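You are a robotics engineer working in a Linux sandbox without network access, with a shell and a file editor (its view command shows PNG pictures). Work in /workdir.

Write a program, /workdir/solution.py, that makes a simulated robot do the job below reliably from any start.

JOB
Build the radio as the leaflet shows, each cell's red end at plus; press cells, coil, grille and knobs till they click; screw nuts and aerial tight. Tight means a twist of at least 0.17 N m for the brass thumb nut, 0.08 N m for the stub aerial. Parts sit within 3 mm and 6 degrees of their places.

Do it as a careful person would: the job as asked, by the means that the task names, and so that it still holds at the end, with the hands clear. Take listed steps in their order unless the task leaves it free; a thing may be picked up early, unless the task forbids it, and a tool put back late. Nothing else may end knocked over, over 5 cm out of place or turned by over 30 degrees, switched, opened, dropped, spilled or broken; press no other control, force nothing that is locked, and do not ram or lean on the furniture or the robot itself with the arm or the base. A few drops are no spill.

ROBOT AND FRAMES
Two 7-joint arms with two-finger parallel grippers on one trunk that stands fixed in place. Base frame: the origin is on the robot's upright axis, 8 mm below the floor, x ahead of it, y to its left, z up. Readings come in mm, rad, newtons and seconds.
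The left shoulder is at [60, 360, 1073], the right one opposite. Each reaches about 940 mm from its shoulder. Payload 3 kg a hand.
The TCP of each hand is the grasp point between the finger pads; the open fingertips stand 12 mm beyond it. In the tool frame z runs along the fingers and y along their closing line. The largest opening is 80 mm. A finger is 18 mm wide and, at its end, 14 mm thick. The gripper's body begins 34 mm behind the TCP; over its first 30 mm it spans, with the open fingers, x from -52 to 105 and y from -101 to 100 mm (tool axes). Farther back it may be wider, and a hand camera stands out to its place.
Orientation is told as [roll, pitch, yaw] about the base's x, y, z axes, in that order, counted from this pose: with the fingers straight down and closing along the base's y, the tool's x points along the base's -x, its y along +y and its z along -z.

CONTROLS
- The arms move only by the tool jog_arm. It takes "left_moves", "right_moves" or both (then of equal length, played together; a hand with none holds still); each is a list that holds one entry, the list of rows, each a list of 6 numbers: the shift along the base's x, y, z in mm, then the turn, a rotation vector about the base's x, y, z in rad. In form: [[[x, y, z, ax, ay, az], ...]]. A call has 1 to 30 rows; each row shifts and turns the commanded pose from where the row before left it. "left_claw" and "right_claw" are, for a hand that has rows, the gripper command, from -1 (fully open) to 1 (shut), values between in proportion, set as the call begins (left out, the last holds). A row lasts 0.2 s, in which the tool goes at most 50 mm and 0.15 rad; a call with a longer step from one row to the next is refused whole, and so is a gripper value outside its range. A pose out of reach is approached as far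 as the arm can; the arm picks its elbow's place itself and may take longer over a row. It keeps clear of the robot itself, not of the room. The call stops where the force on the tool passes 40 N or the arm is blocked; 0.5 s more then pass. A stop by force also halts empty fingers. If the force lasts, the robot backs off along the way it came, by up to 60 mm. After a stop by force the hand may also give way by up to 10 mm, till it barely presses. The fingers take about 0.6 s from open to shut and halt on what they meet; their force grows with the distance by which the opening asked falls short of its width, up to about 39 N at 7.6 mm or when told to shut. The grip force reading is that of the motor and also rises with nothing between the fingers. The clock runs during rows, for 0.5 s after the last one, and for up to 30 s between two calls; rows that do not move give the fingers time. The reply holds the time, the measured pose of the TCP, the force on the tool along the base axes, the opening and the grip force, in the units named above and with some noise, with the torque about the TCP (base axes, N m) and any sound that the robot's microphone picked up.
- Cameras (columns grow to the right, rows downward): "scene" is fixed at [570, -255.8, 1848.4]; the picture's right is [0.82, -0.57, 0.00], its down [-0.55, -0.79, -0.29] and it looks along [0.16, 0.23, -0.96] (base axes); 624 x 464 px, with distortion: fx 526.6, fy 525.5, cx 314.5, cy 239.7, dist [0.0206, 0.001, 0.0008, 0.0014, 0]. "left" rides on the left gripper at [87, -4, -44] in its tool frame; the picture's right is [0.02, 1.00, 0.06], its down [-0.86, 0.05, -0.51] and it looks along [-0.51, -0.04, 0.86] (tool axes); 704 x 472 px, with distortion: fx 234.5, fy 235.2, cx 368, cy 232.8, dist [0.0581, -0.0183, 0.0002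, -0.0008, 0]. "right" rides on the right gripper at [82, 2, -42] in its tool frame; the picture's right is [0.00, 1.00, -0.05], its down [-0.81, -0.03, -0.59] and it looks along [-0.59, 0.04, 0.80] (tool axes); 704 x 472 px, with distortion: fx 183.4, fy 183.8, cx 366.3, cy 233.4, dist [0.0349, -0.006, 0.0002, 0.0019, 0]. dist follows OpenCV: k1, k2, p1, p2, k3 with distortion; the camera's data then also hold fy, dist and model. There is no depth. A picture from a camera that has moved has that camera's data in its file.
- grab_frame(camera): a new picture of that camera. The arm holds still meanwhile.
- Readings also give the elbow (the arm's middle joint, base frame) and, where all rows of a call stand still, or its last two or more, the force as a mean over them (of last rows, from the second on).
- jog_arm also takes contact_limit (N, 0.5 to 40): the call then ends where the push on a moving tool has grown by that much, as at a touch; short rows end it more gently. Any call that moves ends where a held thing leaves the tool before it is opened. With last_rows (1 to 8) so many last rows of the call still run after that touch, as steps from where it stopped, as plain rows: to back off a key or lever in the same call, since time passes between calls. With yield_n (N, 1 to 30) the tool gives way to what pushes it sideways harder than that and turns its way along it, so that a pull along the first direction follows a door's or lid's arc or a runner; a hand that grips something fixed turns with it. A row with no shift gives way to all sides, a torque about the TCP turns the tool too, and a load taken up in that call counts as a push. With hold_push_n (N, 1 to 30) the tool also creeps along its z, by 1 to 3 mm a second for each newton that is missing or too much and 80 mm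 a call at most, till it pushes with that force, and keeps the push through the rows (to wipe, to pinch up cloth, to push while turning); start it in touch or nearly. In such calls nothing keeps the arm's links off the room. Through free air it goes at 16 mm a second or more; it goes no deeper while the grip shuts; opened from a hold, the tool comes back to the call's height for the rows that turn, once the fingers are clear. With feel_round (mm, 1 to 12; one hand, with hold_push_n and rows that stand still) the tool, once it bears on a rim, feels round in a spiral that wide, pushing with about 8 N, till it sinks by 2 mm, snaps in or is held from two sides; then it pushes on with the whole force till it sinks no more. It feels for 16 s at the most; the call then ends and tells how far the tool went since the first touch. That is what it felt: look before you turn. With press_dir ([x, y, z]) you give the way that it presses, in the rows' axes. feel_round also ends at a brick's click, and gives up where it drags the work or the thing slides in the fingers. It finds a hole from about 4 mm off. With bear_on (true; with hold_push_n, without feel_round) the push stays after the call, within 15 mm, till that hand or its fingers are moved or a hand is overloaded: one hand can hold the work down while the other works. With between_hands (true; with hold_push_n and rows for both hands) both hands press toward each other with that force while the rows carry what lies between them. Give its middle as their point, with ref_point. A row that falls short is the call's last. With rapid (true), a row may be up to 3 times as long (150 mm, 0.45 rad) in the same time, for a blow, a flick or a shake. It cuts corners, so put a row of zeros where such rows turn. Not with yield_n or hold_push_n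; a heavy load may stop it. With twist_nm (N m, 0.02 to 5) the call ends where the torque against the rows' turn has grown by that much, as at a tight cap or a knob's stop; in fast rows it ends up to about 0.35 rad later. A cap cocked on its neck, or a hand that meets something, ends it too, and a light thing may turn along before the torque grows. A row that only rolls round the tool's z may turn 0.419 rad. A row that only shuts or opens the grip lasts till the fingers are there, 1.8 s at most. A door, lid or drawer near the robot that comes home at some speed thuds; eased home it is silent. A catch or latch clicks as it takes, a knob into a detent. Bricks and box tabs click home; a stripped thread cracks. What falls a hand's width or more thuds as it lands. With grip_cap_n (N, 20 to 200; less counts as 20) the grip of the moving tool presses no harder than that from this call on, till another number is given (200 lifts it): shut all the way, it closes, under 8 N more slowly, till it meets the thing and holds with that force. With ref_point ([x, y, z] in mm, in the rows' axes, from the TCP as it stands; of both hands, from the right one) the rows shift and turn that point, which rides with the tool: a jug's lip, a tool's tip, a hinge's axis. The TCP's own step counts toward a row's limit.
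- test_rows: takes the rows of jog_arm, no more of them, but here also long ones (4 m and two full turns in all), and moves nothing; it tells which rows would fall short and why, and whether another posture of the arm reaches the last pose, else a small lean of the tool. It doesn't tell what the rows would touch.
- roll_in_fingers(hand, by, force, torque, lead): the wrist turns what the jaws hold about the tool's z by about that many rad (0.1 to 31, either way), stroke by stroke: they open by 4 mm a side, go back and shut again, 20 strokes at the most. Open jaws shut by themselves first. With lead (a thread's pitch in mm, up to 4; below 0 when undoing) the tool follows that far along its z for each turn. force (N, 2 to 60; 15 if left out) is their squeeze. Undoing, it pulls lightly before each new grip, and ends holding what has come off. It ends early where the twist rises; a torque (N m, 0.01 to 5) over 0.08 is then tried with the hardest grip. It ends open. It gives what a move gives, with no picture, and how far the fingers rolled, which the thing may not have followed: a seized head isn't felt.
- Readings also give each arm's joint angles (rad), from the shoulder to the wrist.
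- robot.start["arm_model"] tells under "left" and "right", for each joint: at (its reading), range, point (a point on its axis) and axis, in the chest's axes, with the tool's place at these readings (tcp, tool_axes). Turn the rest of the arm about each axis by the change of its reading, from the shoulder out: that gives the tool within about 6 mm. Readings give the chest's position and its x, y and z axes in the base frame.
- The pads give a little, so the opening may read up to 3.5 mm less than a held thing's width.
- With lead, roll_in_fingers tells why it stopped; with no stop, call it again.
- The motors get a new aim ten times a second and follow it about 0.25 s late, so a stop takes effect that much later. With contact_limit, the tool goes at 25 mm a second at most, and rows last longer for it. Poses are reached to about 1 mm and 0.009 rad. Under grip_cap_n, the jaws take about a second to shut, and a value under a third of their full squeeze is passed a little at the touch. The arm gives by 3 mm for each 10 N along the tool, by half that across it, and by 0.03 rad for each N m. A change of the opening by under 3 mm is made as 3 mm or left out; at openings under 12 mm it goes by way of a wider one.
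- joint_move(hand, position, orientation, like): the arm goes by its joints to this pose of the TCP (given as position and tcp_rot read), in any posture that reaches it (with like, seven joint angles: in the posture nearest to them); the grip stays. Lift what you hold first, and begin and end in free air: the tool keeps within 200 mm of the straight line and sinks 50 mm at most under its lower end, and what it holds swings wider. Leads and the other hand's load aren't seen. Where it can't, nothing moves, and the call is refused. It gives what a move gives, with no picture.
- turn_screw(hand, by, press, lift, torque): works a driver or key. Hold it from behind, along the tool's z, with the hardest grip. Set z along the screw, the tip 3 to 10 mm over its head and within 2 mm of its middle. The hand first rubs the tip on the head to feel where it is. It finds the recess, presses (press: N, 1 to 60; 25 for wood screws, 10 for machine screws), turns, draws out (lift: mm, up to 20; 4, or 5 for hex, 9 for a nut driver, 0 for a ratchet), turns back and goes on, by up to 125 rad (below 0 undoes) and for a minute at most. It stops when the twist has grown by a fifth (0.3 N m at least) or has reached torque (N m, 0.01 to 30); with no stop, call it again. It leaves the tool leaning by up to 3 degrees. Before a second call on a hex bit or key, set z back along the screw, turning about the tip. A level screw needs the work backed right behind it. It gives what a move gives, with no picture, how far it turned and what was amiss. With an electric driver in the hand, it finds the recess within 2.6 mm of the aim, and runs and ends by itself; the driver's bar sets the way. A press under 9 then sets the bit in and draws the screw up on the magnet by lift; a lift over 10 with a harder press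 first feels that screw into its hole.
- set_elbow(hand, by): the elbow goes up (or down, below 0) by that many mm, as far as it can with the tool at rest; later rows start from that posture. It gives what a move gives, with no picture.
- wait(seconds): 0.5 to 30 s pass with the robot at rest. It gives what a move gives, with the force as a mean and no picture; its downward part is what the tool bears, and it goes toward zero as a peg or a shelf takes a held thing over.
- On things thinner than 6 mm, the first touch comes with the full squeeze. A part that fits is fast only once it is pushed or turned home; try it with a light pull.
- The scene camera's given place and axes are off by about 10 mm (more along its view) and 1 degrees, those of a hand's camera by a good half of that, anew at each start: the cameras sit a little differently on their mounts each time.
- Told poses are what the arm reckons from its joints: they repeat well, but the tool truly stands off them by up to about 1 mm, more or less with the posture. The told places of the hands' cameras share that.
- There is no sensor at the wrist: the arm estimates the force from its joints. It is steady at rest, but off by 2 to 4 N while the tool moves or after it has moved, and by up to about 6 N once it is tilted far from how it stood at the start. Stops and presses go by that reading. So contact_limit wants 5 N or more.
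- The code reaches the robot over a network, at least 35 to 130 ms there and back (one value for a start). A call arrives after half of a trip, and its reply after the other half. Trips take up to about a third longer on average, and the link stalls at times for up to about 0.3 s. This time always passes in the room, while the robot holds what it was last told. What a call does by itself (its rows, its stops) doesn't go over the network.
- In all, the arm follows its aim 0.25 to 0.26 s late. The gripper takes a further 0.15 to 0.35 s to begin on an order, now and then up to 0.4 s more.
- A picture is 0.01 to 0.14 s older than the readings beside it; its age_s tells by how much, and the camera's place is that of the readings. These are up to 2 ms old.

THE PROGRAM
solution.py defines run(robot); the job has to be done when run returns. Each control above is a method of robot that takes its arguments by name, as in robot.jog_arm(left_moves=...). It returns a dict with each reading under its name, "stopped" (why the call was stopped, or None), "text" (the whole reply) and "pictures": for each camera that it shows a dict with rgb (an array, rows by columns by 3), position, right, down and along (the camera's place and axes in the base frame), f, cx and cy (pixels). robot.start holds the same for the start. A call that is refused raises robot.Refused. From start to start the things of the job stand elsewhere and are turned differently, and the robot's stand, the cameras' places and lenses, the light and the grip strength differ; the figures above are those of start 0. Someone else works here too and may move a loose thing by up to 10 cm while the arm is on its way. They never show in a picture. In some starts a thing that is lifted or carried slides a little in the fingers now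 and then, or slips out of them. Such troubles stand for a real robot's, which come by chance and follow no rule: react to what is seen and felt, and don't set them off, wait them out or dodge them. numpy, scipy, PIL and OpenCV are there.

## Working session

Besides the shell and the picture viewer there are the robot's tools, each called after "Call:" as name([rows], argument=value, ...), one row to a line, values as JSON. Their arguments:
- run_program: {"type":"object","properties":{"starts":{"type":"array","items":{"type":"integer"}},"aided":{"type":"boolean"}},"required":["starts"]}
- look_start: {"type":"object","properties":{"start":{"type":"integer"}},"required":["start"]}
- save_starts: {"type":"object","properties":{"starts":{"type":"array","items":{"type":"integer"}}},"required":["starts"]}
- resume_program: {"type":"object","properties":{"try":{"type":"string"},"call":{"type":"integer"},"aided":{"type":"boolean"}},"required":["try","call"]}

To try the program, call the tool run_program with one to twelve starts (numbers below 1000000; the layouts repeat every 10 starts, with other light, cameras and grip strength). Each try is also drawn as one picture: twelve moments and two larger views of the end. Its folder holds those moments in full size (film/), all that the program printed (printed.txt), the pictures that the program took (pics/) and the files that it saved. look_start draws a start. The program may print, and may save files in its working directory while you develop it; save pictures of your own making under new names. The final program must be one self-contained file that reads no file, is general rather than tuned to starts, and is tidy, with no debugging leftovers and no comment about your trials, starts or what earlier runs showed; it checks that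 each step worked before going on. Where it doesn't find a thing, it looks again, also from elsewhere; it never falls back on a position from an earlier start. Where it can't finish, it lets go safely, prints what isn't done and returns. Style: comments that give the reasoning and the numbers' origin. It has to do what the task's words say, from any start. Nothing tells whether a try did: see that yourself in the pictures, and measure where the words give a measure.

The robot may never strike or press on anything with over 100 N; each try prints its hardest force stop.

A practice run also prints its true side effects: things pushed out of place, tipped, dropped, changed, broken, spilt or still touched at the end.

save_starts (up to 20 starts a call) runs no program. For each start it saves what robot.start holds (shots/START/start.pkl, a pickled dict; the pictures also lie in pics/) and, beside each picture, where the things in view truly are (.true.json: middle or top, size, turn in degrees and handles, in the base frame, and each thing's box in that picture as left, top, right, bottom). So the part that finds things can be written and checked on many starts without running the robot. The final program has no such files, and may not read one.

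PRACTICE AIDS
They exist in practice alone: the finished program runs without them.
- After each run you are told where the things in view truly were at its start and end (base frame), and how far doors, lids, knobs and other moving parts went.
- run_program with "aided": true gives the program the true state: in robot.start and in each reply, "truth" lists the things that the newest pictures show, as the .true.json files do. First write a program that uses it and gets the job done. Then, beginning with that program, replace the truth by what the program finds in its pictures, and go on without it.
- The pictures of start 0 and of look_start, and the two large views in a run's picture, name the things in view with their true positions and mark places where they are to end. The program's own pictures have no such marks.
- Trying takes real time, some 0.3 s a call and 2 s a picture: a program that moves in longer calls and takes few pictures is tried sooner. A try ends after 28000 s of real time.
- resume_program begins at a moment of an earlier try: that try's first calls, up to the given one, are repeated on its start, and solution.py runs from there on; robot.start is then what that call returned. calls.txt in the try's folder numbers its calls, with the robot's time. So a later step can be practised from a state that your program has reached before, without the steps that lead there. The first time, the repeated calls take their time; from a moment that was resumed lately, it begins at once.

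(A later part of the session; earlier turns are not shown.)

```bash
cd /workdir && cat src/p4_motion.py src/p5_bench.py
```

```text
# ---------------------------------------------------------------- arms

SIDE = {"left": 1, "right": -1}
SHOULDER = {hand: np.array([60.0, 360.0 * side, 1073.0]) for hand, side in SIDE.items()}
FINGERS_DOWN = np.diag([-1.0, 1.0, -1.0, 1.0])
# From the arm model: the wrist lies 207 mm behind the TCP and 88 mm aside, and at most 719 mm
# from the shoulder. Exact work stays further inside, since a straight arm feels forces badly.
WRIST_BACK, WRIST_ASIDE, WRIST_RADIUS = 207.0, 88.0, 55.0
FULL_STRETCH, EASY_STRETCH = 715.0, 704.0
# The last joint runs from -3.65 to 2.08 rad; 0.2 rad is kept in hand at both ends.
TWIST_MIDDLE, TWIST_RANGE = -0.785, 2.66


def tool_pose(xyz, heading, lean=0.0):
    """The hand with its camera looking toward heading and the fingers leaning that way."""
    return flat(*xyz, heading) @ frame(turn=(0, -lean, 0)) @ FINGERS_DOWN


def heading_of(tool):
    return float(np.arctan2(-tool[0, 1], tool[1, 1]))


def lean_of(tool):
    return float(np.arctan2(-tool[2, 0], -tool[2, 2]))


def withdrawn(tool, height):
    """The hand this much higher, on the way that leads straight out from between its fingers."""
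    way = UP - tool[:3, 1] * tool[2, 1]
    return frame(way * height / way[2]) @ tool


def bearing(hand, point):
    return float(np.arctan2(point[1] - SHOULDER[hand][1], point[0] - SHOULDER[hand][0]))


def twist_of(hand, tool):
    """About what the last joint reads at this pose, counted from the middle of its range."""
    return wrap(SIDE[hand] * (heading_of(tool) - bearing(hand, tool[:3, 3])) - TWIST_MIDDLE)


def wrist_of(hand, tool):
    axis = tool[:3, 2]
    joint = tool[:3, 3] - WRIST_BACK * axis
    outward = joint - SHOULDER[hand]
    return joint - WRIST_ASIDE * unit(outward - axis * (outward @ axis))


def stretch_of(hand, tool):
    return length(wrist_of(hand, tool) - SHOULDER[hand])


def in_reach(hand, tool, stretch=EASY_STRETCH):
    return 330 < stretch_of(hand, tool) < stretch and abs(twist_of(hand, tool)) < TWIST_RANGE


def upper_arm_lean(hand, tool):
    """About what the second joint reads, from the arm model's lengths of upper arm and forearm."""
    wrist, upper, fore = wrist_of(hand, tool) - SHOULDER[hand], 326.6, 392.8
    opening = (upper ** 2 + wrist @ wrist - fore ** 2) / (2 * upper * length(wrist))
    return np.arccos(unit(wrist)[2]) - np.arccos(min(opening, 1)) - 0.255


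def within_reach(hand, tool, stretch=EASY_STRETCH):
    """The pose, moved toward the shoulder or away from it as far as is needed.

    With the upper arm upright, two joints share an axis and can wind each other to their ends.
    """
    tool = tool.copy()
    for _ in range(100):
        way = int(upper_arm_lean(hand, tool) < 0.2) - int(stretch_of(hand, tool) >= stretch)
        if not way:
            break
        tool[:2, 3] += 3 * way * unit(tool[:2, 3] - SHOULDER[hand][:2])
    return tool


def path_between(hand, start, end, step, swing=0.14):
    """Poses along a straight line, with the hand turning the way its last joint allows."""
    before, after = heading_of(start), heading_of(end)
    turn = (SIDE[hand] * (twist_of(hand, end) - twist_of(hand, start))
            + bearing(hand, end[:3, 3]) - bearing(hand, start[:3, 3]))
    if abs(wrap(after - before)) < 0.3:
        turn = wrap(after - before)
    lean = turn_between(flat(0, 0, 0, -before) @ start, flat(0, 0, 0, -after) @ end)
    shift = end[:3, 3] - start[:3, 3]
    count = int(np.ceil(max(length(shift) / step, (abs(turn) + length(lean)) / swing, 1e-6)))
    poses = []
    for share in np.arange(1, count + 1) / count:
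        pose = flat(0, 0, 0, before + share * turn) @ frame(turn=share * lean) @ flat(0, 0, 0, -before) @ start
        pose[:3, 3] = start[:3, 3] + share * shift
        poses.append(pose)
    return poses


class Arms:
    """Both arms with their cameras. Rows count from the commanded pose, so that is kept."""

    def __init__(self, robot):
        self.robot = robot
        self.state = robot.start
        self.lenses = {hand: Lens() for hand in SIDE}
        self.aim = {hand: self.pose(hand) for hand in SIDE}
        self.snaps = 0  # how often a part has been heard to snap home

    def pose(self, hand):
        pose = frame(self.state[hand + "_position"] - self.lenses[hand].bias)
        pose[:3, :3] = Rotation.from_euler("xyz", self.state[hand + "_tcp_rot"]).as_matrix()
        return pose @ FINGERS_DOWN

    def opening(self, hand):
        return self.state[hand + "_opening"]

    def force(self, hand):
        return np.array(self.state[hand + "_wrist_force"])

    def call(self, control, **arguments):
        reply = getattr(self.robot, control)(**arguments)
        if "left_position" in reply:
            self.state = reply
        self.snaps += len(re.findall("heard:.*(snap|click)", reply["text"]))
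        return reply

    def jog(self, hand, poses, **options):
        """Runs the hand through these poses, a row each. Returns why it stopped, or None."""
        for first in range(0, len(poses), 30):
            rows, last = [], self.aim[hand]
            for pose in poses[first:first + 30]:
                rows.append([float(value) for value in np.r_[pose[:3, 3] - last[:3, 3], turn_between(last, pose)]])
                last = pose
            reply = self.call("jog_arm", **{hand + "_moves": [rows]}, **options)
            stop = reply["stopped"] or ("out of reach" if "out of reach" in reply["text"] else None)
            self.aim[hand] = self.pose(hand) if stop or "hold_push_n" in options else last
            if stop:
                return stop
        return None

    def move(self, hand, *goals, step=45.0, swing=0.14, **options):
        poses, last = [], self.aim[hand]
        for goal in goals:
            poses += path_between(hand, last, goal, step, swing)
            last = goal
        return self.jog(hand, poses, **options)

    def settle(self, hand, goal, within=0.35):
        """Brings the measured pose close to goal; the joints move in steps of up to 1 mm."""
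        for _ in range(5):
            now = self.pose(hand)
            miss, turn = goal[:3, 3] - now[:3, 3], turn_between(now, goal)
            if length(miss[:2]) < within and abs(miss[2]) < 1.0 and length(turn) < 0.012:
                break
            aim = frame(turn=0.5 * turn) @ self.aim[hand]
            aim[:3, 3] = self.aim[hand][:3, 3] + 0.8 * miss
            if self.jog(hand, path_between(hand, self.aim[hand], aim, 20) + [aim]):
                break

    def set_opening(self, hand, opening):
        """Opens or shuts the fingers; a row that does nothing else lasts till they are there."""
        self.jog(hand, [self.aim[hand]], **{hand + "_claw": float(np.clip(1 - opening / 40, -1, 1))})
        return self.opening(hand)

    def roll(self, hand, **options):
        """Turns what lies between the fingers stroke by stroke. Returns why that stopped, if it did."""
        stop = self.call("roll_in_fingers", hand=hand, **options)["stopped"]
        self.aim[hand] = self.pose(hand)
        return stop or ""

    def rebase(self, hand, bias, views):
        """Takes bias off all that this arm reads from now on, and off the views that it has taken."""
        self.lenses[hand].bias = self.lenses[hand].bias + bias
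        self.aim[hand] = frame(-bias) @ self.aim[hand]
        for view in views:
            view.tool = frame(-bias) @ view.tool

    def look(self, hand):
        # A picture is up to 0.14 s older than the readings, so the arm has to be at rest first.
        self.jog(hand, [self.aim[hand]])
        picture = self.call("grab_frame", camera=hand)["pictures"][hand]
        # Small errors add up in the count of the commanded pose; at rest the readings put it right.
        now = self.pose(hand)
        if length(now[:3, 3] - self.aim[hand][:3, 3]) > 2 or length(turn_between(now, self.aim[hand])) > 0.02:
            self.aim[hand] = now
        return View(picture, self.lenses[hand], self.pose(hand), self.opening(hand))


# ---------------------------------------------------------------- what lies on the bench

KIT = ["back", "front", "coil", "cell", "cell", "choke", "speaker", "blue board", "green board",
       "nut", "nut", "grille", "red knob", "white knob", "aerial"]
WORK_AREA = np.array([(440, -520), (1040, 460)])  # all that the arms can get at
USUAL_LEVEL = 731.0  # only a first guess at the bench's height, good to about 10 mm
# True parts fit with a quality of 0.4 to 0.9, in the hand's shadow with as little as 0.25; an empty
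# place gives less than 0.15. A front shell that was moved lengthwise still shows half its edges.
SURE, STILL_THERE, FRONT_THERE = 0.33, 0.2, 0.55


class Trouble(Exception):
    """A step didn't work out."""


def clearance(solids, pose, points, cap=20.0):
    """How far these solids stay from the points, up to cap."""
    reach = max(length(solid.middle) + solid.radius for solid in solids) + cap
    local, least = apply(inv(pose), points[np.abs(points - pose[:3, 3]).max(1) < reach]), cap
    for solid in solids:
        near = local[np.sum((local - solid.middle) ** 2, 1) < (solid.radius + least) ** 2]
        if len(near):
            least = min(least, solid.distance(near).min())
    return least


def gap(kind, pose, points):
    """How far the points lie from a part's outline, seen from above."""
    outline = OUTLINES[kind]
    local = np.abs(apply(inv(flat(*pose[:3, 3], yaw_of(pose))), points)[:, :2])
    if outline.is_round:
        return length(local) - outline.size[0]
    return length(np.maximum(local - outline.size, 0)) + np.minimum((local - outline.size).max(1), 0)


def footprint(kind, pose):
    """Points along a part's outline."""
    return apply(pose, OUTLINES[kind].rim(0, 8)[0])


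def closed(mask, width):
    """The mask with the gaps under this many cells wide filled in."""
    padded = np.pad(mask, width).astype(np.uint8)
    return cv2.morphologyEx(padded, cv2.MORPH_CLOSE, np.ones((width, width)))[width:-width, width:-width] > 0


def nearest_views(views, kind, pose, key=None):
    """The three nearest of the views in which nothing hides the middle of the part's top."""
    top = np.array([[*apply(pose, OUTLINES[kind].middle)[:2], heights_of(kind, pose).max()]])
    return sorted((view for view in views if view.sees(top, key)[0]),
                  key=lambda view: length(view.camera[:3, 3] - top[0]))[:3]


class Thing:
    """A part of the kit. It lies on the bench, or rides on a hand or on the back shell."""

    def __init__(self, kind, pose):
        self.kind, self.solids, self.outline = kind, MODELS[kind], OUTLINES[kind]
        self.local, self.carrier = pose, None
        self.fitted = None  # the step that it has been used for

    @property
    def pose(self):
        return self.carrier() @ self.local if self.carrier else self.local

    @property
    def place(self):
        return self.pose[:3, 3]

    def put(self, pose, carrier=None):
        self.local, self.carrier = inv(carrier()) @ pose if carrier else pose, carrier


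class Bench:
    """Keeps track of the things by the hands' cameras."""

    def __init__(self, arms):
        self.arms, self.things, self.level = arms, [], USUAL_LEVEL
        self.ground, self.bare, self.clutter = None, None, np.zeros((0, 3))
        self.last_seen = {}  # for each kind, where such a part went missing

    def loose(self, kind):
        return [thing for thing in self.things if thing.kind == kind and not thing.fitted]

    def is_tumbled(self, thing):
        """Whether the thing lies otherwise than upright on the bench."""
        return tilt_of(thing.pose) > 0.08 or thing.place[2] - REST.get(thing.kind, 0) > self.level + 3

    def strike_off(self, thing, shift=0):
        self.things.remove(thing)
        self.last_seen[thing.kind] = np.r_[(thing.place + shift)[:2], self.level]

    def cloud(self, *but):
        """Points on all the things."""
        return np.vstack([np.zeros((0, 3))] + [apply(thing.pose, skin_of(thing.kind))
                                               for thing in self.things if thing not in but])

    def look(self, hand):
        return self.furnish([self.arms.look(hand)])[0]

    def furnish(self, views):
        """Tells the views what stands in the way."""
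        for view in views:
            view.others = [(thing, thing.solids, thing.pose) for thing in self.things]
        return views

    def learn_colour(self, views):
        """The bench fills most of the work area, so the median there is its colour."""
        points = np.array([(x, y, self.level) for x in range(570, 930, 6) for y in range(-380, 380, 6)])
        views[0].lens.bench_colour = np.median(np.vstack(
            [view.sample(view.project(points[view.sees(points)])) for view in views]), 0)

    def search(self, views, kinds, area=WORK_AREA):
        """Looks for a part for each entry of kinds where no known thing lies. Returns what it found."""
        found, grounds = [], {step: Ground(views, *area, self.level, step) for step in (3, 8)}
        for kind in sorted(set(kinds)):
            ground = grounds[8 if OUTLINES[kind].radius > 100 else 3]
            free = np.ones(ground.points.shape[:2], bool)
            for thing in self.things:
                if not thing.carrier:
                    free &= gap(thing.kind, thing.pose, ground.points.reshape(-1, 3)).reshape(free.shape) > 3
            for pose in ground.likely_poses(kind, kinds.count(kind) + 3, free):
                for _ in range(2):  # colours tell the turn only roughly, so a second fit starts from the first
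                    pose, quality = examine(nearest_views(views, kind, pose), kind, pose, ground.step + 2, flips=True)
                    found.append((kind, pose, quality))
        wanted, taken = list(kinds), []
        for kind, pose, quality in sorted(found, key=lambda entry: -entry[2]):
            apart = all(gap(thing.kind, thing.pose, pose[None, :3, 3])[0] > 3 for thing in taken)
            if quality > SURE and kind in wanted and apart:
                wanted.remove(kind)
                taken.append(Thing(kind, pose))
        return taken

    def refit(self, views, thing, reach):
        """Measures a thing again where it should be. Returns whether it is there."""
        if self.is_tumbled(thing):
            pose, quality = examine_tumbled(views, thing.kind, thing.pose, 0, thing)
        else:
            pose, quality = examine(views, thing.kind, thing.pose, reach, thing)
        there = quality > (FRONT_THERE if thing.kind == "front" else STILL_THERE)
        if there:
            thing.put(pose, thing.carrier)
        return there

    def review(self, views):
        """Strikes off the loose things that the views don't show in their places, and finds what is missing.

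        Returns the things newly found.
        """
        for thing in [thing for thing in self.things if not thing.carrier and thing.kind != "back"]:
            near = nearest_views(self.furnish(views), thing.kind, thing.pose, thing)
            if near and not self.refit(near, thing, 4):
                self.strike_off(thing)
        known = len(self.things)
        # The front shell comes first, since it hides much and small parts could be taken for its holes.
        for kinds in (KIT[1:2], KIT[2:]):
            wanted = [kind for kind in self.missing() if kind in kinds]
            if wanted:
                self.things += self.search(self.furnish(views), wanted)
        return self.things[known:]

    def stray_patches(self, views, kind, count):
        """The places where most of a part's colours show that no known thing accounts for."""
        points, places = self.ground.points.reshape(-1, 3), []
        score = np.max([np.mean([paint_votes(view, paint, points + UP * height) == 3 for view in self.furnish(views)], 0)
                        for paint in painted_points(kind) for height in (10, 30, 55)], 0) ** 2
        blur = functools.partial(cv2.GaussianBlur, score.reshape(self.bare.shape), (0, 0))
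        width = OUTLINES[kind].radius / self.ground.step / 2
        score = ((blur(width) - blur(3 * width)) * closed(self.bare, 19)).ravel()
        for _ in range(count):
            places.append(points[score.argmax()])
            score[length(points - places[-1]) < 90] = 0
        return places

    def missing(self):
        return list((collections.Counter(KIT) - collections.Counter(thing.kind for thing in self.things)).elements())

    def map_ground(self, views):
        """Notes where the bench is bare, and where other things (the leaflet, tools) stand."""
        ground = self.ground = Ground(views, *WORK_AREA, self.level, 5)
        points, shape = ground.points.reshape(-1, 3), ground.points.shape[:2]
        bare = ground.share("bench", 0) > 0.3
        for thing in self.things:
            # A part also hides a strip of the bench beside it.
            bare |= gap(thing.kind, thing.pose, points).reshape(shape) < (28 if thing.kind == "front" else 12)
        # Floor and leaflet have the colour of the bench's scuffs, but no bench all round them.
        bare |= closed(bare, 15) & (ground.share("bench", 0) + ground.share("scuff", 0) > 0.3)
        bare = cv2.medianBlur(bare.astype(np.uint8), 3)
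        # Specks on the floor or the next table aren't bench: that is the one large patch.
        _, patches, stats, _ = cv2.connectedComponentsWithStats(bare, connectivity=4)
        self.bare = patches == 1 + stats[1:, cv2.CC_STAT_AREA].argmax()
        # What lies behind the bench's front edge and isn't bare is taken to rise as steeply as
        # the leaflet, which leans back by 20 degrees.
        covered = np.maximum.accumulate(self.bare, 0) & ~self.bare
        depth = cv2.distanceTransform(covered.astype(np.uint8), cv2.DIST_L2, 3) * ground.step
        self.clutter = ground.points[covered] + np.outer(np.minimum(20 + 2.7 * depth[covered], 250), UP)

    def bare_round(self, points):
        """How far the bare bench reaches round each point."""
        depth = cv2.distanceTransform(np.pad(self.bare, 1).astype(np.uint8), cv2.DIST_L2, 3) * self.ground.step
        cells = np.round((points[:, :2] - WORK_AREA[0]) / self.ground.step).astype(int) + 1
        return depth[tuple(np.clip(cells, 0, np.array(depth.shape) - 1).T)]
```

```bash
cd /workdir && cat src/p6_hands.py
```

```text
# ---------------------------------------------------------------- handling

PARKED = {hand: tool_pose((600, 600 * side, 980), 0) for hand, side in SIDE.items()}
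OTHER = {"left": "right", "right": "left"}
ALL_ROUND = np.arange(24) * np.pi / 12
LENGTHWISE, CROSSWISE = (0, np.pi), (np.pi / 2, -np.pi / 2)
TIP = 12.0  # the fingertips stand this far beyond the TCP
PLAY = 12.0  # the fingers come down this much wider than the part
# How each part is held to be fitted: (the TCP in the part's frame, headings, the part's width).
# The heights keep the fingertips off the bench and the seat, and the hand's body, 34 mm behind
# the TCP, over the posts, the shafts and the aerial.
BOARD_GRIP = [((0, 0, 23), LENGTHWISE + CROSSWISE, 18)]
GRIPS = {
    "coil": [((0, 0, 6.5), LENGTHWISE, 15.3)],
    "cell": [((0, 0, 5.5), LENGTHWISE, 17.3)],
    "choke": [((x, 0, 26), LENGTHWISE, 24) for x in (-4, 4)] + [((0, 0, 26), CROSSWISE, 28)],
    "speaker": [((0, 0, 28), ALL_ROUND, 56)],
    "blue board": BOARD_GRIP,
    "green board": BOARD_GRIP,
    "front": [((0, 20, 42), LENGTHWISE, 24)],
    "nut": [((0, 0, 15), ALL_ROUND, 25)],
    "grille": [((0, 0, 19), ALL_ROUND, 56)],
    "red knob": [((0, 0, 16), ALL_ROUND, 24)],
    "white knob": [((0, 0, 16), ALL_ROUND, 32)],
    "aerial": [((0, 0, 44), ALL_ROUND, 11.5)],
}
# Where a part can be pinched to move it, however it lies: (the point between the pads, headings, width).
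BOARD_PINCH = [((0, 0, 17), LENGTHWISE + CROSSWISE, 18), ((0, 0, 35), ALL_ROUND, 6)]
PINCHES = {
    "coil": [((0, 0, 0), LENGTHWISE, 15.3), ((0, 0, 0), CROSSWISE, 52)],
    "cell": [((x, 0, 0), LENGTHWISE, 17.3) for x in range(-24, 25, 8)] + [((0, 0, 0), CROSSWISE, 65)],
    "choke": [way for side in (-7, 0, 7) for z in (6, 13, 19)
              for way in (((side, 0, z), LENGTHWISE, 24), ((0, side, z), CROSSWISE, 28))],
    "speaker": [((0, 0, 24), ALL_ROUND, 56), ((0, 0, 7), ALL_ROUND, 27)],
    "blue board": BOARD_PINCH,
    "green board": BOARD_PINCH,
    "front": [((0, 20, 38), LENGTHWISE, 24)],
    "nut": [((0, 0, z), ALL_ROUND, 25) for z in (8, 12)],
    "grille": [((0, 0, 10), ALL_ROUND, 56)],
    "red knob": [((0, 0, z), ALL_ROUND, 23.5) for z in (7, 13)],
    "white knob": [((0, 0, z), ALL_ROUND, 31.5) for z in (7, 13)],
    "aerial": [((0, 0, 34), ALL_ROUND, 11.5), ((0, 0, 52), ALL_ROUND, 11.5)],
}
# Leaning outward by 0.8 rad, the fingers reach 90 mm further. Beyond 1 rad the wrist meets the bench.
STEEPEST = 1.01
HEAD_DOWN = 2.3  # tilted further than this, a part can't be stood up by leaning one hand
# Views of a place from all round: (turn from the arm's bearing, lean, mm back, mm up).
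ALL_ROUND_VIEWS = ((0, 0.5, 60, 115), (1.3, -0.1, 0, 130), (-1.3, -0.1, 0, 130), (-2.7, -0.35, -10, 130))

# The camera's line of sight to what lies just under the fingers, in the tool frame.
SIGHT = [Solid(frame((19, 0, -6), (0, 2.3, 0)), (6, 6), 90, True, None, "")]

Grip = collections.namedtuple("Grip", "hand local width play", defaults=[PLAY])  # local: the tool in the part's frame


def grips_for(hand, ways, leans=(0,)):
    return [Grip(hand, tool_pose(point, heading, lean), width)
            for point, headings, width in ways for heading in headings for lean in leans]


def fitting_grips(kind):
    return [grip for hand in SIDE for grip in grips_for(hand, GRIPS[kind])]


@functools.cache
def hand_corners(opening):
    return np.vstack([apply(solid.pose, solid.rim(level, 12)[0]) for solid in whole_hand(opening) for level in (0, 1)])


def slide_of(kind):
    """How far a part may slide down between the fingers without leaving them."""
    return max(14, OUTLINES[kind].height - 35)


def cheapest(options, cost):
    """The option of the least cost and that cost; None if all are infinite."""
    costs = [cost(option) for option in options]
    return (options[int(np.argmin(costs))], min(costs)) if min(costs, default=np.inf) < np.inf else (None, np.inf)


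class Hands:
    """What the hands can do with a thing."""

    def __init__(self, robot):
        self.arms = Arms(robot)
        self.bench = Bench(self.arms)
        self.held = {hand: None for hand in SIDE}
        self.slipped = {hand: False for hand in SIDE}
        self.home = {}  # for each kind, where such a part last stood on the bench

    # ---- choosing poses

    def room(self, hand, tool, opening, cloud):
        """How far the hand stays from the cloud and, counted fivefold, from the bench."""
        over_bench = apply(tool, hand_corners(round(opening)))[:, 2].min() - self.bench.level
        room = clearance(whole_hand(opening), tool, cloud, min(12, 5 * over_bench)) if over_bench > 0 else 0
        if room > 0 and tool[2, 2] > -0.95:  # a leaning hand brings the wrist's housing down
            wrist = wrist_of(hand, tool)
            for middle in wrist + np.outer((-45, 0, 45), unit(np.cross(tool[:3, 2], wrist - tool[:3, 3]))):
                room = min(room, length(cloud - middle).min(initial=middle[2] - self.bench.level) - WRIST_RADIUS)
        return room

    def cost(self, hand, tool, opening, cloud, stretch=EASY_STRETCH):
        """How awkward a pose is; infinite where it can't be taken."""
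        room = self.room(hand, tool, opening, cloud) if in_reach(hand, tool, stretch) else 0
        if room < 0.1:
            return np.inf
        crowded = 10 - clearance(whole_hand(opening), tool, self.bench.clutter, 10)
        return (12 / (room + 0.5) + 0.3 * crowded + max(0, stretch_of(hand, tool) - 690) / 8
                + 0.1 * twist_of(hand, tool) ** 2)

    def taking_cost(self, grip, pose, cloud, stretch=EASY_STRETCH):
        cost = self.cost(grip.hand, pose @ grip.local, min(grip.width + grip.play, 80), cloud, stretch)
        return cost + 0.8 * (cost < np.inf and clearance(SIGHT, pose @ grip.local, cloud, 1) < 0)

    # ---- getting about

    def go(self, hand, *goals, **options):
        stop = self.arms.move(hand, *goals, **options)
        if stop and "left the tool" in stop:
            self.slipped[hand] = True
        if stop:
            raise Trouble(f"the {hand} arm was stopped: {stop}")

    def is_clear(self, hand, tool, cloud):
        """Whether the hand and its load may pass here. The arm lags, and a load may slide down."""
        load = self.held[hand]
        if self.room(hand, tool, self.arms.opening(hand), cloud) < 10:
            return False
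        return not load or all(clearance(load.solids, pose, cloud, 14) >= 14 and
                               heights_of(load.kind, pose).min() > self.bench.level + 14
                               for pose in (raised(tool @ load.local, -slid) for slid in {0, slide_of(load.kind) - 14}))

    def travel(self, hand, goal):
        """Goes to goal over everything, and no higher than that takes, so that a slip does little harm."""
        self.park(OTHER[hand], goal)
        arms, cloud = self.arms, np.vstack([self.bench.cloud(self.held[hand]), self.bench.clutter])
        start = arms.aim[hand]
        if length(goal[:2, 3] - start[:2, 3]) < 6 and length(turn_between(start, goal)) < 0.1:
            return self.go(hand, goal)
        path, heights = [start] + path_between(hand, start, goal, 12, 0.1), []
        for pose in path:
            lift = next((lift for lift in range(0, 200, 8) if self.is_clear(hand, raised(pose, lift), cloud)), 200)
            heights.append(pose[2, 3] + lift)
        # Rising begins and sinking ends 36 mm wide of what is in the way, at a slope of 1 at most.
        steps = np.abs(np.arange(len(path))[:, None] - np.arange(len(path)))
        lifts = np.array(heights) - [pose[2, 3] for pose in path]
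        heights = np.where(lifts > 0, heights - 12 * np.maximum(steps - 3, 0), 0).max(1)
        path = [within_reach(hand, raised(pose, max(0, height - pose[2, 3])), FULL_STRETCH)
                for pose, height in zip(path, heights)]
        for leg in (path[:1], path[2:-1:2] + path[-1:], [goal]):
            if length(leg[-1][:3, 3] - arms.aim[hand][:3, 3]) > 0.5 or len(leg) > 1:
                self.go(hand, *leg, swing=0.145)

    def park(self, hand, unless=None):
        """Takes the hand out of the way; with unless, only if the other isn't on its way to park."""
        if unless is not PARKED[OTHER[hand]] and length(self.arms.aim[hand][:3, 3] - PARKED[hand][:3, 3]) > 20:
            self.travel(hand, PARKED[hand])

    def look_from(self, hand, tool):
        self.travel(hand, within_reach(hand, tool))
        return self.bench.look(hand)

    def look_round(self, hand, place, higher=0):
        views = []
        for turn, lean, back, up in ALL_ROUND_VIEWS:
            heading = bearing(hand, place) + SIDE[hand] * turn
            tool = within_reach(hand, tool_pose(apply(flat(*place, heading), (-back, 0, up + higher)), heading, lean))
            while clearance(whole_hand(80), tool, self.bench.clutter) < 15:
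                tool = frame((-10, 0, 10)) @ tool
            views.append(self.look_from(hand, tool))
        return views

    def find_at(self, kind, place):
        """Looks from all round for a part that lies near this place at any tilt. Returns whether it does."""
        bench = self.bench
        views = self.look_round(min(SIDE, key=lambda hand: length(place - SHOULDER[hand])), place, 25)
        pose, quality = best_tumbled(views, kind, tumbled_poses(views, kind, place, 90, 24))
        if quality > SURE:
            thing = Thing(kind, pose)
            if not bench.is_tumbled(thing):
                thing.put(flat(*pose[:3, 3], yaw_of(pose)))
            bench.things.append(thing)
        return quality > SURE

    def lower(self, hand, depth, step=1.5):
        """Goes straight down by depth or till it touches. Returns whether it touched."""
        stop = self.arms.move(hand, raised(self.arms.aim[hand], -depth), step=step, contact_limit=6)
        if stop and "as much as was asked" not in stop:
            raise Trouble(f"the {hand} arm was stopped: {stop}")
        return bool(stop)

    def push(self, hand, force, rows=6, **options):
        """Presses straight down with this force for a few still rows."""
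        return self.arms.jog(hand, [self.arms.aim[hand]] * rows, hold_push_n=force, press_dir=[0, 0, -1], **options)

    # ---- taking and leaving

    def approach(self, thing, grip):
        """Measures the thing from close by, ending with the fingers just over it."""
        arms, bench, hand = self.arms, self.bench, grip.hand
        tips = apply(thing.pose @ grip.local, hand_corners(round(grip.width)))[:, 2].min()
        over = 25 if thing.outline.radius > 100 else max(20, heights_of(thing.kind, thing.pose).max() - tips + 8)
        views = []
        for height, reach in ((over + 70, 6), (over, 2)):
            self.travel(hand, within_reach(hand, withdrawn(thing.pose @ grip.local, height), FULL_STRETCH))
            if abs(arms.opening(hand) - min(grip.width + 30, 80)) > 4:
                arms.set_opening(hand, grip.width + 30)
            view, skin = bench.look(hand), apply(thing.pose, skin_of(thing.kind))
            # A picture in which the radio or the fingers hide most of the thing tells nothing.
            if view.sees(skin, thing).sum() > 0.4 * view.in_picture(skin)[1].sum():
                views.append(view)
                if not bench.refit([view], thing, reach):
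                    self.lose(thing)
        bench.refit(views, thing, 0)

    def lose(self, thing):
        if thing.kind != "back":
            self.bench.strike_off(thing)
        raise Trouble(f"the {thing.kind} isn't where it was")

    def pinch(self, thing, grip):
        """Brings the fingers down round the thing and shuts them."""
        arms, hand = self.arms, grip.hand
        self.approach(thing, grip)
        goal = thing.pose @ grip.local
        arms.set_opening(hand, grip.width + grip.play)
        self.go(hand, within_reach(hand, withdrawn(goal, arms.aim[hand][2, 3] - goal[2, 3]), FULL_STRETCH))
        # A touch within 3.5 mm of the goal is the bench, whose height is known to about 1 mm.
        if arms.move(hand, goal, step=4, contact_limit=7) and arms.pose(hand)[2, 3] > goal[2, 3] + 3.5:
            raise Trouble(f"the fingers met something on the way down to the {thing.kind}")
        arms.settle(hand, raised(goal, max(0, arms.aim[hand][2, 3] - goal[2, 3])), 0.7)
        self.shut(thing, grip)

    def shut(self, thing, grip):
        held = self.arms.set_opening(grip.hand, 0)
        # The pads give, so the opening reads up to 3.5 mm less than the width.
        if not max(grip.width - 4, 1) < held < grip.width + 2:
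            self.arms.set_opening(grip.hand, max(grip.width, held) + grip.play)
            raise Trouble(f"the fingers shut to {held} mm on the {thing.kind}")

    def take(self, thing, grip):
        self.pinch(thing, grip)
        if not self.bench.is_tumbled(thing):
            self.home[thing.kind] = thing.pose
        self.carry(thing, grip)

    def carry(self, thing, grip):
        """Notes that the thing rides on the hand, whose fingers have brought it to their middle and square to them."""
        local = inv(grip.local)
        local[[0, 2], 3] = (inv(self.arms.pose(grip.hand)) @ thing.pose)[[0, 2], 3]
        thing.local, thing.carrier = local, functools.partial(self.arms.pose, grip.hand)
        self.held[grip.hand], self.slipped[grip.hand] = thing, False

    def has_slipped(self, hand):
        """Whether the thing was felt to leave the fingers, or they have shut on nothing."""
        return self.slipped[hand] or self.arms.opening(hand) < 2

    def check_hold(self, hand, view):
        """Measures how the thing sits in the fingers, where it may have slid down."""
        thing, level = self.held[hand], flat(*view.tool[:3, 3], heading_of(view.tool))
        if self.has_slipped(hand):
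            raise Trouble(f"the {thing.kind} has slipped out of the fingers")
        # (mm slid, ranges, spreads): it sits as taken, has slid, or has slid and swung; a tall part can slide far.
        accounts = [(0, (), (0.4, 0.3, 0.4, 0.01, 0.002, 0.005)),
                    (5, (1.5, 0, 7), (0.5, 0.3, 5, 0.01, 0.002, 0.01)),
                    (4, (4, 0, 7, 0, 0, 0.25), (4, 0.5, 5, 0.02, 0.01, 0.2))]
        accounts += [(22, (1.5, 0, 12), accounts[1][2])] * (slide_of(thing.kind) > 14)
        fits = [fit_model([view], thing.solids, raised(thing.pose, -slid), ranges, spreads, thing, level)
                for slid, ranges, spreads in accounts]
        # The simplest account of the picture wins unless another fits clearly better.
        pose, _ = fits[int(np.argmax([support - 0.04 * min(i, 2) for i, (_, support) in enumerate(fits)]))]
        thing.put(pose, thing.carrier)

    def release(self, hand, play, carrier=None):
        thing, pose = self.held[hand], self.held[hand].pose
        self.arms.set_opening(hand, self.arms.opening(hand) + play)
        self.held[hand] = None
        thing.put(pose, carrier)

    def leaving(self, kind, grip, upright):
        """The pose nearest to this upright one that the grip can leave a part in, at most 3 mm over the bench."""
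        wanted = upright @ grip.local
        for lean in np.linspace(np.clip(lean_of(wanted), -STEEPEST, STEEPEST), 0, 15):
            tool = tool_pose(wanted[:3, 3], heading_of(wanted), lean)
            pose = tool @ inv(grip.local)
            foot = heights_of(kind, pose).min()
            drop = max(0, foot + 1.5 - apply(tool, hand_corners(round(grip.width)))[:, 2].min())
            if drop < 3:
                break
        return raised(pose, self.bench.level - foot + drop)

    def set_down(self, hand, pose):
        """Stands the held thing on the bench."""
        thing, arms = self.held[hand], self.arms

        def goal():
            grip = Grip(hand, inv(thing.local), arms.opening(hand))
            return self.leaving(thing.kind, grip, pose) @ grip.local

        self.travel(hand, raised(goal(), slide_of(thing.kind) + 2))
        self.check_hold(hand, self.bench.look(hand))
        self.go(hand, raised(goal(), 8))
        self.lower(hand, 10, 2)
        self.release(hand, PLAY)
        tipped = tilt_of(thing.pose) > 0.1
        thing.put(flat(*thing.place[:2], pose[2, 3], yaw_of(thing.pose)))
        self.go(hand, within_reach(hand, raised(arms.aim[hand], thing.outline.height + 10), FULL_STRETCH), step=20)
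        if tipped:  # it has still had to fall onto its foot, or onto its side
            self.bench.strike_off(thing)
            self.find_at(thing.kind, self.bench.last_seen[thing.kind])

    def put_back(self, hand):
        """Stands the held thing where it was taken from, or on a free spot."""
        thing = self.held[hand]
        pose = self.resting_place(thing, Grip(hand, inv(thing.local), self.arms.opening(hand)), fitting_grips(thing.kind))
        if pose is None:
            raise Trouble(f"there is no room to put the {thing.kind} down")
        self.set_down(hand, pose)

    def turn_over(self, thing, grip):
        """Passes a thing that was taken foot up to the other hand, which stands it on its foot."""
        arms, giver, taker = self.arms, grip.hand, OTHER[grip.hand]
        # The hands meet nearly level, so high that their bodies clear the tallest part.
        place = np.array([660, 0, self.bench.level + 200])
        upright = tool_pose(place, SIDE[taker] * np.pi / 2)
        facing = frame(place, (1.35 * SIDE[giver], 0, 0)) @ FINGERS_DOWN
        # Of the taker's grips, this one sets the two pairs of fingers crosswise.
        way = max(grips_for(taker, GRIPS[thing.kind]),
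                  key=lambda way: (facing @ inv(way.local) @ grip.local)[:3, 1] @ upright[:3, 1])
        self.travel(giver, upright)
        self.check_hold(giver, self.bench.look(giver))
        arms.set_opening(taker, way.width + 16)
        try:
            self.go(giver, facing @ inv(way.local) @ inv(thing.local))
            self.go(taker, thing.pose @ way.local @ frame(-45 * UP))
            view = self.bench.look(taker)
            view.others.append((giver, gripper(round(arms.opening(giver))), arms.pose(giver)))
            pose, quality = examine_tumbled([view], thing.kind, thing.pose, 2, thing)
            if quality < STILL_THERE:
                raise Trouble(f"the {taker} hand doesn't see the {thing.kind} in the other")
            goal = frame(np.clip(pose[:3, 3] - thing.place, -2, 2)) @ thing.pose @ way.local
            self.go(taker, goal, step=4, contact_limit=8)
            arms.settle(taker, goal, 0.7)
            self.shut(thing, way)
            self.release(giver, 16)
            self.carry(thing, way)
        finally:
            empty = giver if self.held[taker] else taker
            arms.move(empty, arms.aim[empty] @ frame(-50 * UP), PARKED[empty])
            self.go(OTHER[empty], tool_pose(place, heading_of(arms.aim[OTHER[empty]])))
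        self.put_back(taker)

    # ---- making room

    def handling_grips(self, thing):
        """Grips by which a thing can be moved and stood upright, or more nearly so; the best first."""
        kind, cloud, options, found = thing.kind, self.bench.cloud(), [], []
        head_down = tilt_of(thing.pose) > HEAD_DOWN
        for point, headings, width in PINCHES[kind]:
            for pinch in grips_for(None, [(point, headings, width)], np.arange(-31, 32) * 0.1):
                tool = thing.pose @ pinch.local
                lean, slope = lean_of(tool), abs(tool[2, 1])
                # A round part always offers a level closing line.
                if abs(lean) > STEEPEST or slope > (0.2 if len(headings) > 4 else 0.6):
                    continue
                # The hand should stand about along the part's upright: from its top, or from its foot if that is up.
                askew = abs(wrap(lean_of(pinch.local) + np.pi * head_down) + 0.2)
                cost = (2 * abs(lean) + 3 * slope + 6 * max(0, askew - (0.2 if head_down else 0.7))
                        + length(point - thing.outline.middle) / 15 + (abs(width - GRIPS[kind][0][2]) > 5))
                hands = [hand for hand in SIDE if in_reach(hand, raised(tool, 10), FULL_STRETCH + 4)]
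                # Rising keeps the tips off the ground; 2 mm short of the tips, the pads still hold.
                for rise, aside in itertools.product((3, 7, 10), (0, -5, 5)):
                    local = inv(thing.pose) @ raised(tool, rise) @ frame((aside, 0, 0))
                    if abs(apply(inv(local), point)[0]) < 7.5:
                        options += [(cost + 0.025 * rise ** 2 + 0.3 * abs(aside) + 1.5 * (play < PLAY),
                                     Grip(hand, local, width, play)) for hand in hands for play in (PLAY, 4)]
        near, enough = cloud[length(cloud - apply(thing.pose, thing.outline.middle)) < 60], collections.Counter()
        for cost, grip in sorted(options, key=lambda option: option[0]):
            if enough[grip.hand] < 25 and clearance(
                    gripper(round(grip.width + grip.play)), thing.pose @ grip.local, near, 1) > 0:
                cost += 0.5 * self.taking_cost(grip, thing.pose, cloud, FULL_STRETCH)
                if cost < np.inf:
                    tilt = 0 if head_down else tilt_of(self.leaving(kind, grip, np.eye(4)))
                    found.append((cost + 8 * tilt, grip))
                    enough[grip.hand] += 1 if tilt < 0.4 else 0.1
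        return [grip for _, grip in sorted(found, key=lambda option: option[0])]

    def free_spots(self, thing, keep_out):
        """Places for the thing on the bare bench, the near and roomy ones first."""
        spots = np.array([(x, y, self.bench.level + REST.get(thing.kind, 0))
                          for x in range(480, 860, 15) for y in range(-420, 421, 15)])
        taken = [(other.kind, other.pose) for other in self.bench.things if other is not thing] + list(keep_out)
        room = np.min([gap(kind, pose, spots) for kind, pose in taken] + [self.bench.bare_round(spots)], 0)
        room -= length(thing.outline.size) if not thing.outline.is_round else thing.outline.size[0]
        order = np.argsort(length(spots - thing.place) - 8 * np.minimum(room, 35))
        return spots[order][room[order] > 12]

    def shift(self, thing, later, keep_out=()):
        """Moves a thing to where it can be taken by one of the later grips."""
        grips = self.handling_grips(thing)
        if grips and tilt_of(thing.pose) > HEAD_DOWN:
            self.take(thing, grips[0])
            return self.turn_over(thing, grips[0])
        best = [[grip for grip in grips if grip.hand == hand][:2] for hand in SIDE]
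        for grip in [grip for grip in grips if any(grip is other for other in sum(best, []))]:
            pose = self.resting_place(thing, grip, later, keep_out)
            if pose is not None:
                self.take(thing, grip)
                return self.set_down(grip.hand, pose)
        raise Trouble(f"there is no way to move the {thing.kind}")

    def resting_place(self, thing, grip, later, keep_out=()):
        """A pose on the bench that this grip can leave the thing in, and one of the later grips take it from."""
        cloud, hands = self.bench.cloud(thing), {way.hand for way in later}
        spots = [spot for spot in self.free_spots(thing, keep_out)
                 if any(in_reach(hand, tool_pose(spot, 0), EASY_STRETCH - 12) for hand in hands)
                 and stretch_of(grip.hand, tool_pose(spot, 0)) < EASY_STRETCH + 60 * abs(lean_of(grip.local))]
        yaw = heading_of(thing.pose @ grip.local) - heading_of(grip.local)
        poses = [flat(*spot, yaw + turn) for spot in spots[:60] for turn in (0, 0.8, -0.8, 1.6, -1.6)]
        if self.bench.is_tumbled(thing) and thing.kind in self.home and not keep_out:
            poses.insert(0, self.home[thing.kind])
        for pose in poses:
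            left = self.leaving(thing.kind, grip, pose)
            if (clearance(thing.solids, left, cloud) > 3 and self.taking_cost(grip._replace(play=PLAY), left, cloud) < 5
                    and any(self.taking_cost(way, pose, cloud) < 3.5 for way in later[::1 + len(later) // 12])):
                return pose
        return None
```

```bash
cd /workdir && cat src/p7_job.py
```

```text
# ---------------------------------------------------------------- setting up the bench

# (place, lean) for the left hand; the right mirrors it.
OVERVIEW = (((600, 285, 970), -0.25), ((770, 270, 980), 0), ((620, 40, 1000), 0))
# What one overview doesn't show is looked for from other places: (shift, heading).
OTHER_PLACES = (((0, 0, 0), 0.0), ((-30, -70, -50), 0.5), ((30, 60, -60), -0.5))
LID = RIM + FACE + 0.6  # the front shell's face over the back shell's underside
# The leaflet's steps: the part and its seat in the back shell; the heights over that seat, felt
# by touch, at which it first meets its guides and at which it rests in them; what makes it fast.
Step = collections.namedtuple("Step", "kind seat entry rests finish")
STEPS = (
    [Step("coil", flat(*COIL_AT, 19.6), 10, 3, "press")]
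    + [Step("cell", flat(CELL_X, y, 20.7), 13, 6.6, "press") for y in CELL_ROWS]
    + [Step("choke", flat(*CHOKE_AT, 4.3), 7, 0, None), Step("speaker", flat(*SPEAKER_AT, 12), 5, 0, None)]
    + [Step(kind, flat(*SHAFTS[kind], 7.5), 8, 0, None) for kind in ("green board", "blue board")]
    + [Step("front", flat(0, 0, RIM + 0.6), 42, 0, None)]
    + [Step("nut", flat(*post, LID + 0.3), 13, 7, "screw") for post in POSTS]
    + [Step("grille", flat(*SPEAKER_AT, LID - 2.5), 4, 1.2, "press")]
    + [Step(knob, flat(*SHAFTS[board], LID + 1.5), 13, 1.2, "press")
       for knob, board in (("red knob", "blue board"), ("white knob", "green board"))]
    + [Step("aerial", flat(*AERIAL_AT, LID + 2), 8, 3, "screw")]
)
# The fingers pinch the back shell's wall at one of these places to draw it along.
WALL_GRIPS = ([((x, y, 20.5), LENGTHWISE, 3.6) for x in (-70, -40, -10, 20, 45, 75) for y in (-68.2, 68.2)]
              + [((x, 0, 20.5), CROSSWISE, 3.6) for x in (-118.2, 118.2)])


def seat_turns(kind):
    """The turns about its upright that leave a part as it was."""
    return ALL_ROUND if OUTLINES[kind].is_round else LENGTHWISE if kind in ("coil", "choke") else (0,)


def between(start, end, count):
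    """Level poses from start to end."""
    turn = wrap(yaw_of(end) - yaw_of(start))
    return [flat(*(start[:3, 3] + share * (end[:3, 3] - start[:3, 3])), yaw_of(start) + share * turn)
            for share in np.linspace(0, 1, count)]


class Workshop(Hands):
    """Finds the kit and brings the two shells within reach."""

    def __init__(self, robot):
        super().__init__(robot)
        self.todo = list(STEPS)

    @property
    def back(self):
        return self.bench.things[0]

    @property
    def cover(self):
        """The shell by which the radio shows."""
        return next((thing for thing in self.bench.things if thing.kind == "front" and thing.fitted), self.back)

    def on_radio(self):
        return self.back.pose

    # ---- getting to know the bench

    def overview(self, round_):
        shift, heading = OTHER_PLACES[round_ % len(OTHER_PLACES)]
        return {hand: [self.look_from(hand, tool_pose(np.add(place, shift) * (1, side, 1), heading * side, lean))
                       for place, lean in OVERVIEW] for hand, side in SIDE.items()}

    def survey(self, round_):
        """Finds the back shell, calibrates both cameras on it, and then finds the other parts."""
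        bench, views = self.bench, self.overview(round_)
        for hand in SIDE:
            bench.learn_colour(views[hand])
        every = views["left"] + views["right"]
        shells = dict.fromkeys(SIDE, self.find_shell(every, "back", 0))
        for hand in ("right", "left"):
            shells[hand], close = self.learn_lens(hand, views[hand][-1], shells["right"])
        # The arms' readings differ by about 1 mm; the shell gives them a common frame.
        middle = (shells["left"][:3, 3] + shells["right"][:3, 3]) / 2
        if length(shells["left"][:3, 3] - middle) > 3:
            raise Trouble("the two hands see the back shell in different places")
        shell = flat(*middle, yaw_of(shells["left"]))
        self.todo = [self.towards_plus(step, close, shells["left"]) for step in self.todo]
        for hand in SIDE:
            self.arms.rebase(hand, shells[hand][:3, 3] - middle, views[hand])
        bench.level, bench.things = middle[2], [Thing("back", shell)]
        bench.review(every)
        bench.map_ground(every)
        if bench.missing():
            self.take_stock(1)

    def find_shell(self, views, kind, height):
        """The pose of a shell that stands this high over the bench."""
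        poses = Ground(views, *WORK_AREA, self.bench.level + height, 8).likely_poses(kind, 1)
        if not poses:
            raise Trouble(f"the {kind} shell isn't to be seen")
        return poses[0]

    def learn_lens(self, hand, overview, shell):
        """Calibrates a hand's camera on the back shell. Returns the shell's pose and the views."""
        views, lens = [overview] + self.look_round(hand, shell[:3, 3]), self.arms.lenses[hand]
        for _ in range(3):
            mount, shell, support = calibrate(views, shell)
            lens.mount = lens.mount @ mount
        if support < 0.6:  # a true fit finds about 0.8 of the edges
            lens.mount = np.eye(4)
            raise Trouble(f"the {hand} camera's pictures of the back shell don't agree")
        return shell, views

    @staticmethod
    def towards_plus(step, views, shell):
        """Turns a cell's seat so that its red end lies at the label's plus, which stands on red."""
        if step.kind != "cell":
            return step
        field = np.array([(x, y, FLOOR - step.seat[2, 3]) for x in range(3, 15) for y in range(-6, 7)])
        seats = [step.seat @ flat(0, 0, 0, turn) for turn in LENGTHWISE]
        reds = [sum(shows(view.paints_at(apply(shell @ seat, field)), "red").sum() for view in views)
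                for seat in seats]
        return step._replace(seat=seats[int(np.argmax(reds))])

    def take_stock(self, round_):
        """Looks over the whole bench again, after something wasn't as expected."""
        bench, views = self.bench, sum(self.overview(round_).values(), [])
        if "front" not in bench.missing():  # else it may have fallen onto the radio and hide it
            self.find_radio(views)
        # From afar, a part on its side can pass for an upright one, so each find is looked at closely.
        finds = bench.review(views)
        for thing in finds:
            bench.things.remove(thing)
        for kind in bench.missing():
            places = [np.r_[thing.place[:2], bench.level] for thing in finds if thing.kind == kind]
            places += [bench.last_seen.pop(kind)] if kind in bench.last_seen else []
            if not any(self.find_at(kind, place) for place in places):
                any(self.find_at(kind, place) for place in bench.stray_patches(views, kind, 2))
        bench.map_ground(views)

    def find_radio(self, views):
        try:
            self.measure_radio(views, 6)
        except Trouble:
            cover = self.cover
            pose = self.find_shell(views, cover.kind, cover.place[2] - self.bench.level)
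            # Nobody turns it half round, so of its two ways the one nearer the last is taken.
            yaw = yaw_of(cover.pose) + wrap(yaw_of(pose) - yaw_of(cover.pose), np.pi)
            self.back.put(flat(*pose[:2, 3], self.back.place[2], yaw))
            self.measure_radio(views, 12)

    def measure_radio(self, views, reach):
        """Measures where the radio stands, by whichever shell is on top."""
        cover = self.cover
        pose, support = fit_model(self.bench.furnish(views), cover.solids, cover.pose, (reach, reach, 0, reach / 150),
                                  (reach, reach, 0.5, reach / 150), cover)
        if support < 0.45:
            raise Trouble("the radio isn't where it was")
        self.back.put(pose @ inv(cover.pose) @ self.back.pose)

    # ---- bringing the shells within reach

    def in_the_way(self, shell, goal):
        """The loose things that the shell would sweep on its way to goal."""
        sweep = between(shell.pose, goal, 6)[1:]
        loose = [thing for thing in self.bench.things if thing is not shell and not thing.carrier]
        return [thing for thing in loose if length(thing.place - goal[:3, 3]) < 500 and
                min(gap(shell.kind, pose, footprint(thing.kind, thing.pose)).min() for pose in sweep) <
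                min(12, gap(shell.kind, shell.pose, footprint(thing.kind, thing.pose)).min() - 1)]

    def clear_the_way(self, shell, goals, cost, grips):
        """Picks the best goal for a shell and moves small parts out of its way.

        Returns the goal and the best of grips(goal) to draw the shell there.
        """
        def total(goal):
            if cost(goal) == np.inf or self.bench.bare_round(footprint(shell.kind, goal)).min() < 10:
                return np.inf
            things = self.in_the_way(shell, goal)
            return (cost(goal) + length(goal[:3, 3] - shell.place) / 150
                    + sum(np.inf if thing.outline.radius > 100 else 1.5 for thing in things))

        totals = [total(goal) for goal in goals]
        for goal in [goals[i] for i in np.argsort(totals) if totals[i] < np.inf]:
            if np.array_equal(goal, shell.pose):
                return goal, None
            things = self.in_the_way(shell, goal)
            grip = self.sliding_grip(shell, goal, grips(goal), things)
            if grip:
                # The hand needs its way free as well; a speaker's outline is about as wide as the fingers.
                sweep = [entry for pose in between(shell.pose, goal, 6)
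                         for entry in ((shell.kind, pose), ("speaker", pose @ grip.local))]
                for thing in things:
                    self.shift(thing, self.serving_grips(thing, goal if shell is self.back else self.back.pose), sweep)
                grip = self.sliding_grip(shell, goal, grips(goal), [])
            if grip:
                return goal, grip
        raise Trouble(f"the {shell.kind} shell can't be drawn within reach")

    def serving_grips(self, thing, radio):
        """The grips that reach the next place of such a part, with the radio at this pose."""
        seat = next(step.seat for step in self.todo if step.kind == thing.kind)
        seats, grips = [radio @ seat @ flat(0, 0, 0, turn) for turn in seat_turns(thing.kind)], fitting_grips(thing.kind)
        return [grip for grip in grips if any(in_reach(grip.hand, seat @ grip.local) for seat in seats)] or grips

    def reach_cost(self, radio, spare=10):
        """Counts the places that only the hand on the far side from their part reaches, with some mm to spare."""
        cost = 0
        for step in self.todo:
            tool = tool_pose(apply(radio @ step.seat, GRIPS[step.kind][0][0]), 0)
            hands = [hand for hand in SIDE if stretch_of(hand, tool) < EASY_STRETCH - spare]
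            parts = self.bench.loose(step.kind)
            served = any(stretch_of(hand, tool_pose(part.place, 0)) < EASY_STRETCH or part.place[1] * SIDE[hand] > 0
                         for hand in hands for part in parts) or not parts
            cost += np.inf if not hands or step.kind == "front" and not served else 0 if served else 1.5
        return cost

    def place_radio(self):
        """Draws the back shell to where the hands reach all its places with the fingers down."""
        back = self.back
        square = yaw_of(back.pose) - wrap(yaw_of(back.pose) - np.pi / 2, np.pi)
        goals = [back.pose] + [flat(x, y, back.place[2], yaw) for x in range(590, 730, 12)
                               for y in range(-90, 91, 15) for yaw in (yaw_of(back.pose), square)]
        grips = [grip for hand in SIDE for grip in grips_for(hand, WALL_GRIPS)]
        goal, grip = self.clear_the_way(back, goals, self.reach_cost, lambda _: grips)
        if grip:
            self.pinch(back, grip)
            start, tool = back.pose, self.arms.aim[grip.hand]
            self.go(grip.hand, goal @ inv(start) @ tool, step=10, swing=0.05)
            back.put(goal)
            self.arms.set_opening(grip.hand, PLAY)
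            self.go(grip.hand, raised(self.arms.aim[grip.hand], 60))
            self.measure_radio([self.bench.look(grip.hand)], 8)

    def sliding_grip(self, shell, goal, grips, gone):
        """The grip that suits the whole way. Drawn from beside its middle, a shell would swing round."""
        riding = [thing for thing in self.bench.things if thing.fitted and shell is self.back]
        cloud, others = self.bench.cloud(*gone), self.bench.cloud(shell, *riding, *gone)
        way = goal[:3, 3] - shell.place

        def cost(grip):
            lever = abs(np.cross(way, (shell.pose @ grip.local)[:3, 3] - shell.place)[2]) / (length(way) + 10)
            return lever / 12 + self.taking_cost(grip, shell.pose, cloud, FULL_STRETCH) + sum(
                self.taking_cost(grip, pose, others, FULL_STRETCH) for pose in between(shell.pose, goal, 4)[1:])

        return cheapest(grips, cost)[0]

    def draw_front(self, front, later):
        """Draws the front shell to where one of the later grips reaches it, with the fingertips on its face."""
        def grips(goal):
            # The fingertips bear 30 mm ahead of the middle, so that the shell trails straight.
            ahead = 30 * unit(inv(front.pose)[:3, :3] @ (goal[:3, 3] - front.place))
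            ways = [((ahead[0], min(ahead[1], -15), FACE + TIP + 8), ALL_ROUND, 40)]
            return [grip for hand in SIDE for grip in grips_for(hand, ways, (0, 0.3, -0.3, -0.55, -0.8))]

        def cost(goal):
            return 0 if any(in_reach(grip.hand, goal @ grip.local, EASY_STRETCH - 14) for grip in later) else np.inf

        goals = [frame((x, y, 0)) @ front.pose for x in range(-265, 1, 15) for y in range(-90, 151, 20)]
        goal, grip = self.clear_the_way(front, goals, cost, grips)
        hand, arms = grip.hand, self.arms
        self.approach(front, grip)
        self.go(hand, front.pose @ grip.local)
        if not self.lower(hand, 14):
            raise Trouble("the fingertips found no front shell under them")
        start = arms.aim[hand]
        self.go(hand, frame(goal[:3, 3] - front.place) @ start, step=8, hold_push_n=6, press_dir=[0, 0, -1])
        front.put(frame(np.r_[arms.pose(hand)[:2, 3] - start[:2, 3], 0]) @ front.pose)
        self.go(hand, raised(arms.aim[hand], 90))
        if not self.bench.refit([self.bench.look(hand)], front, 20):
            self.lose(front)
```

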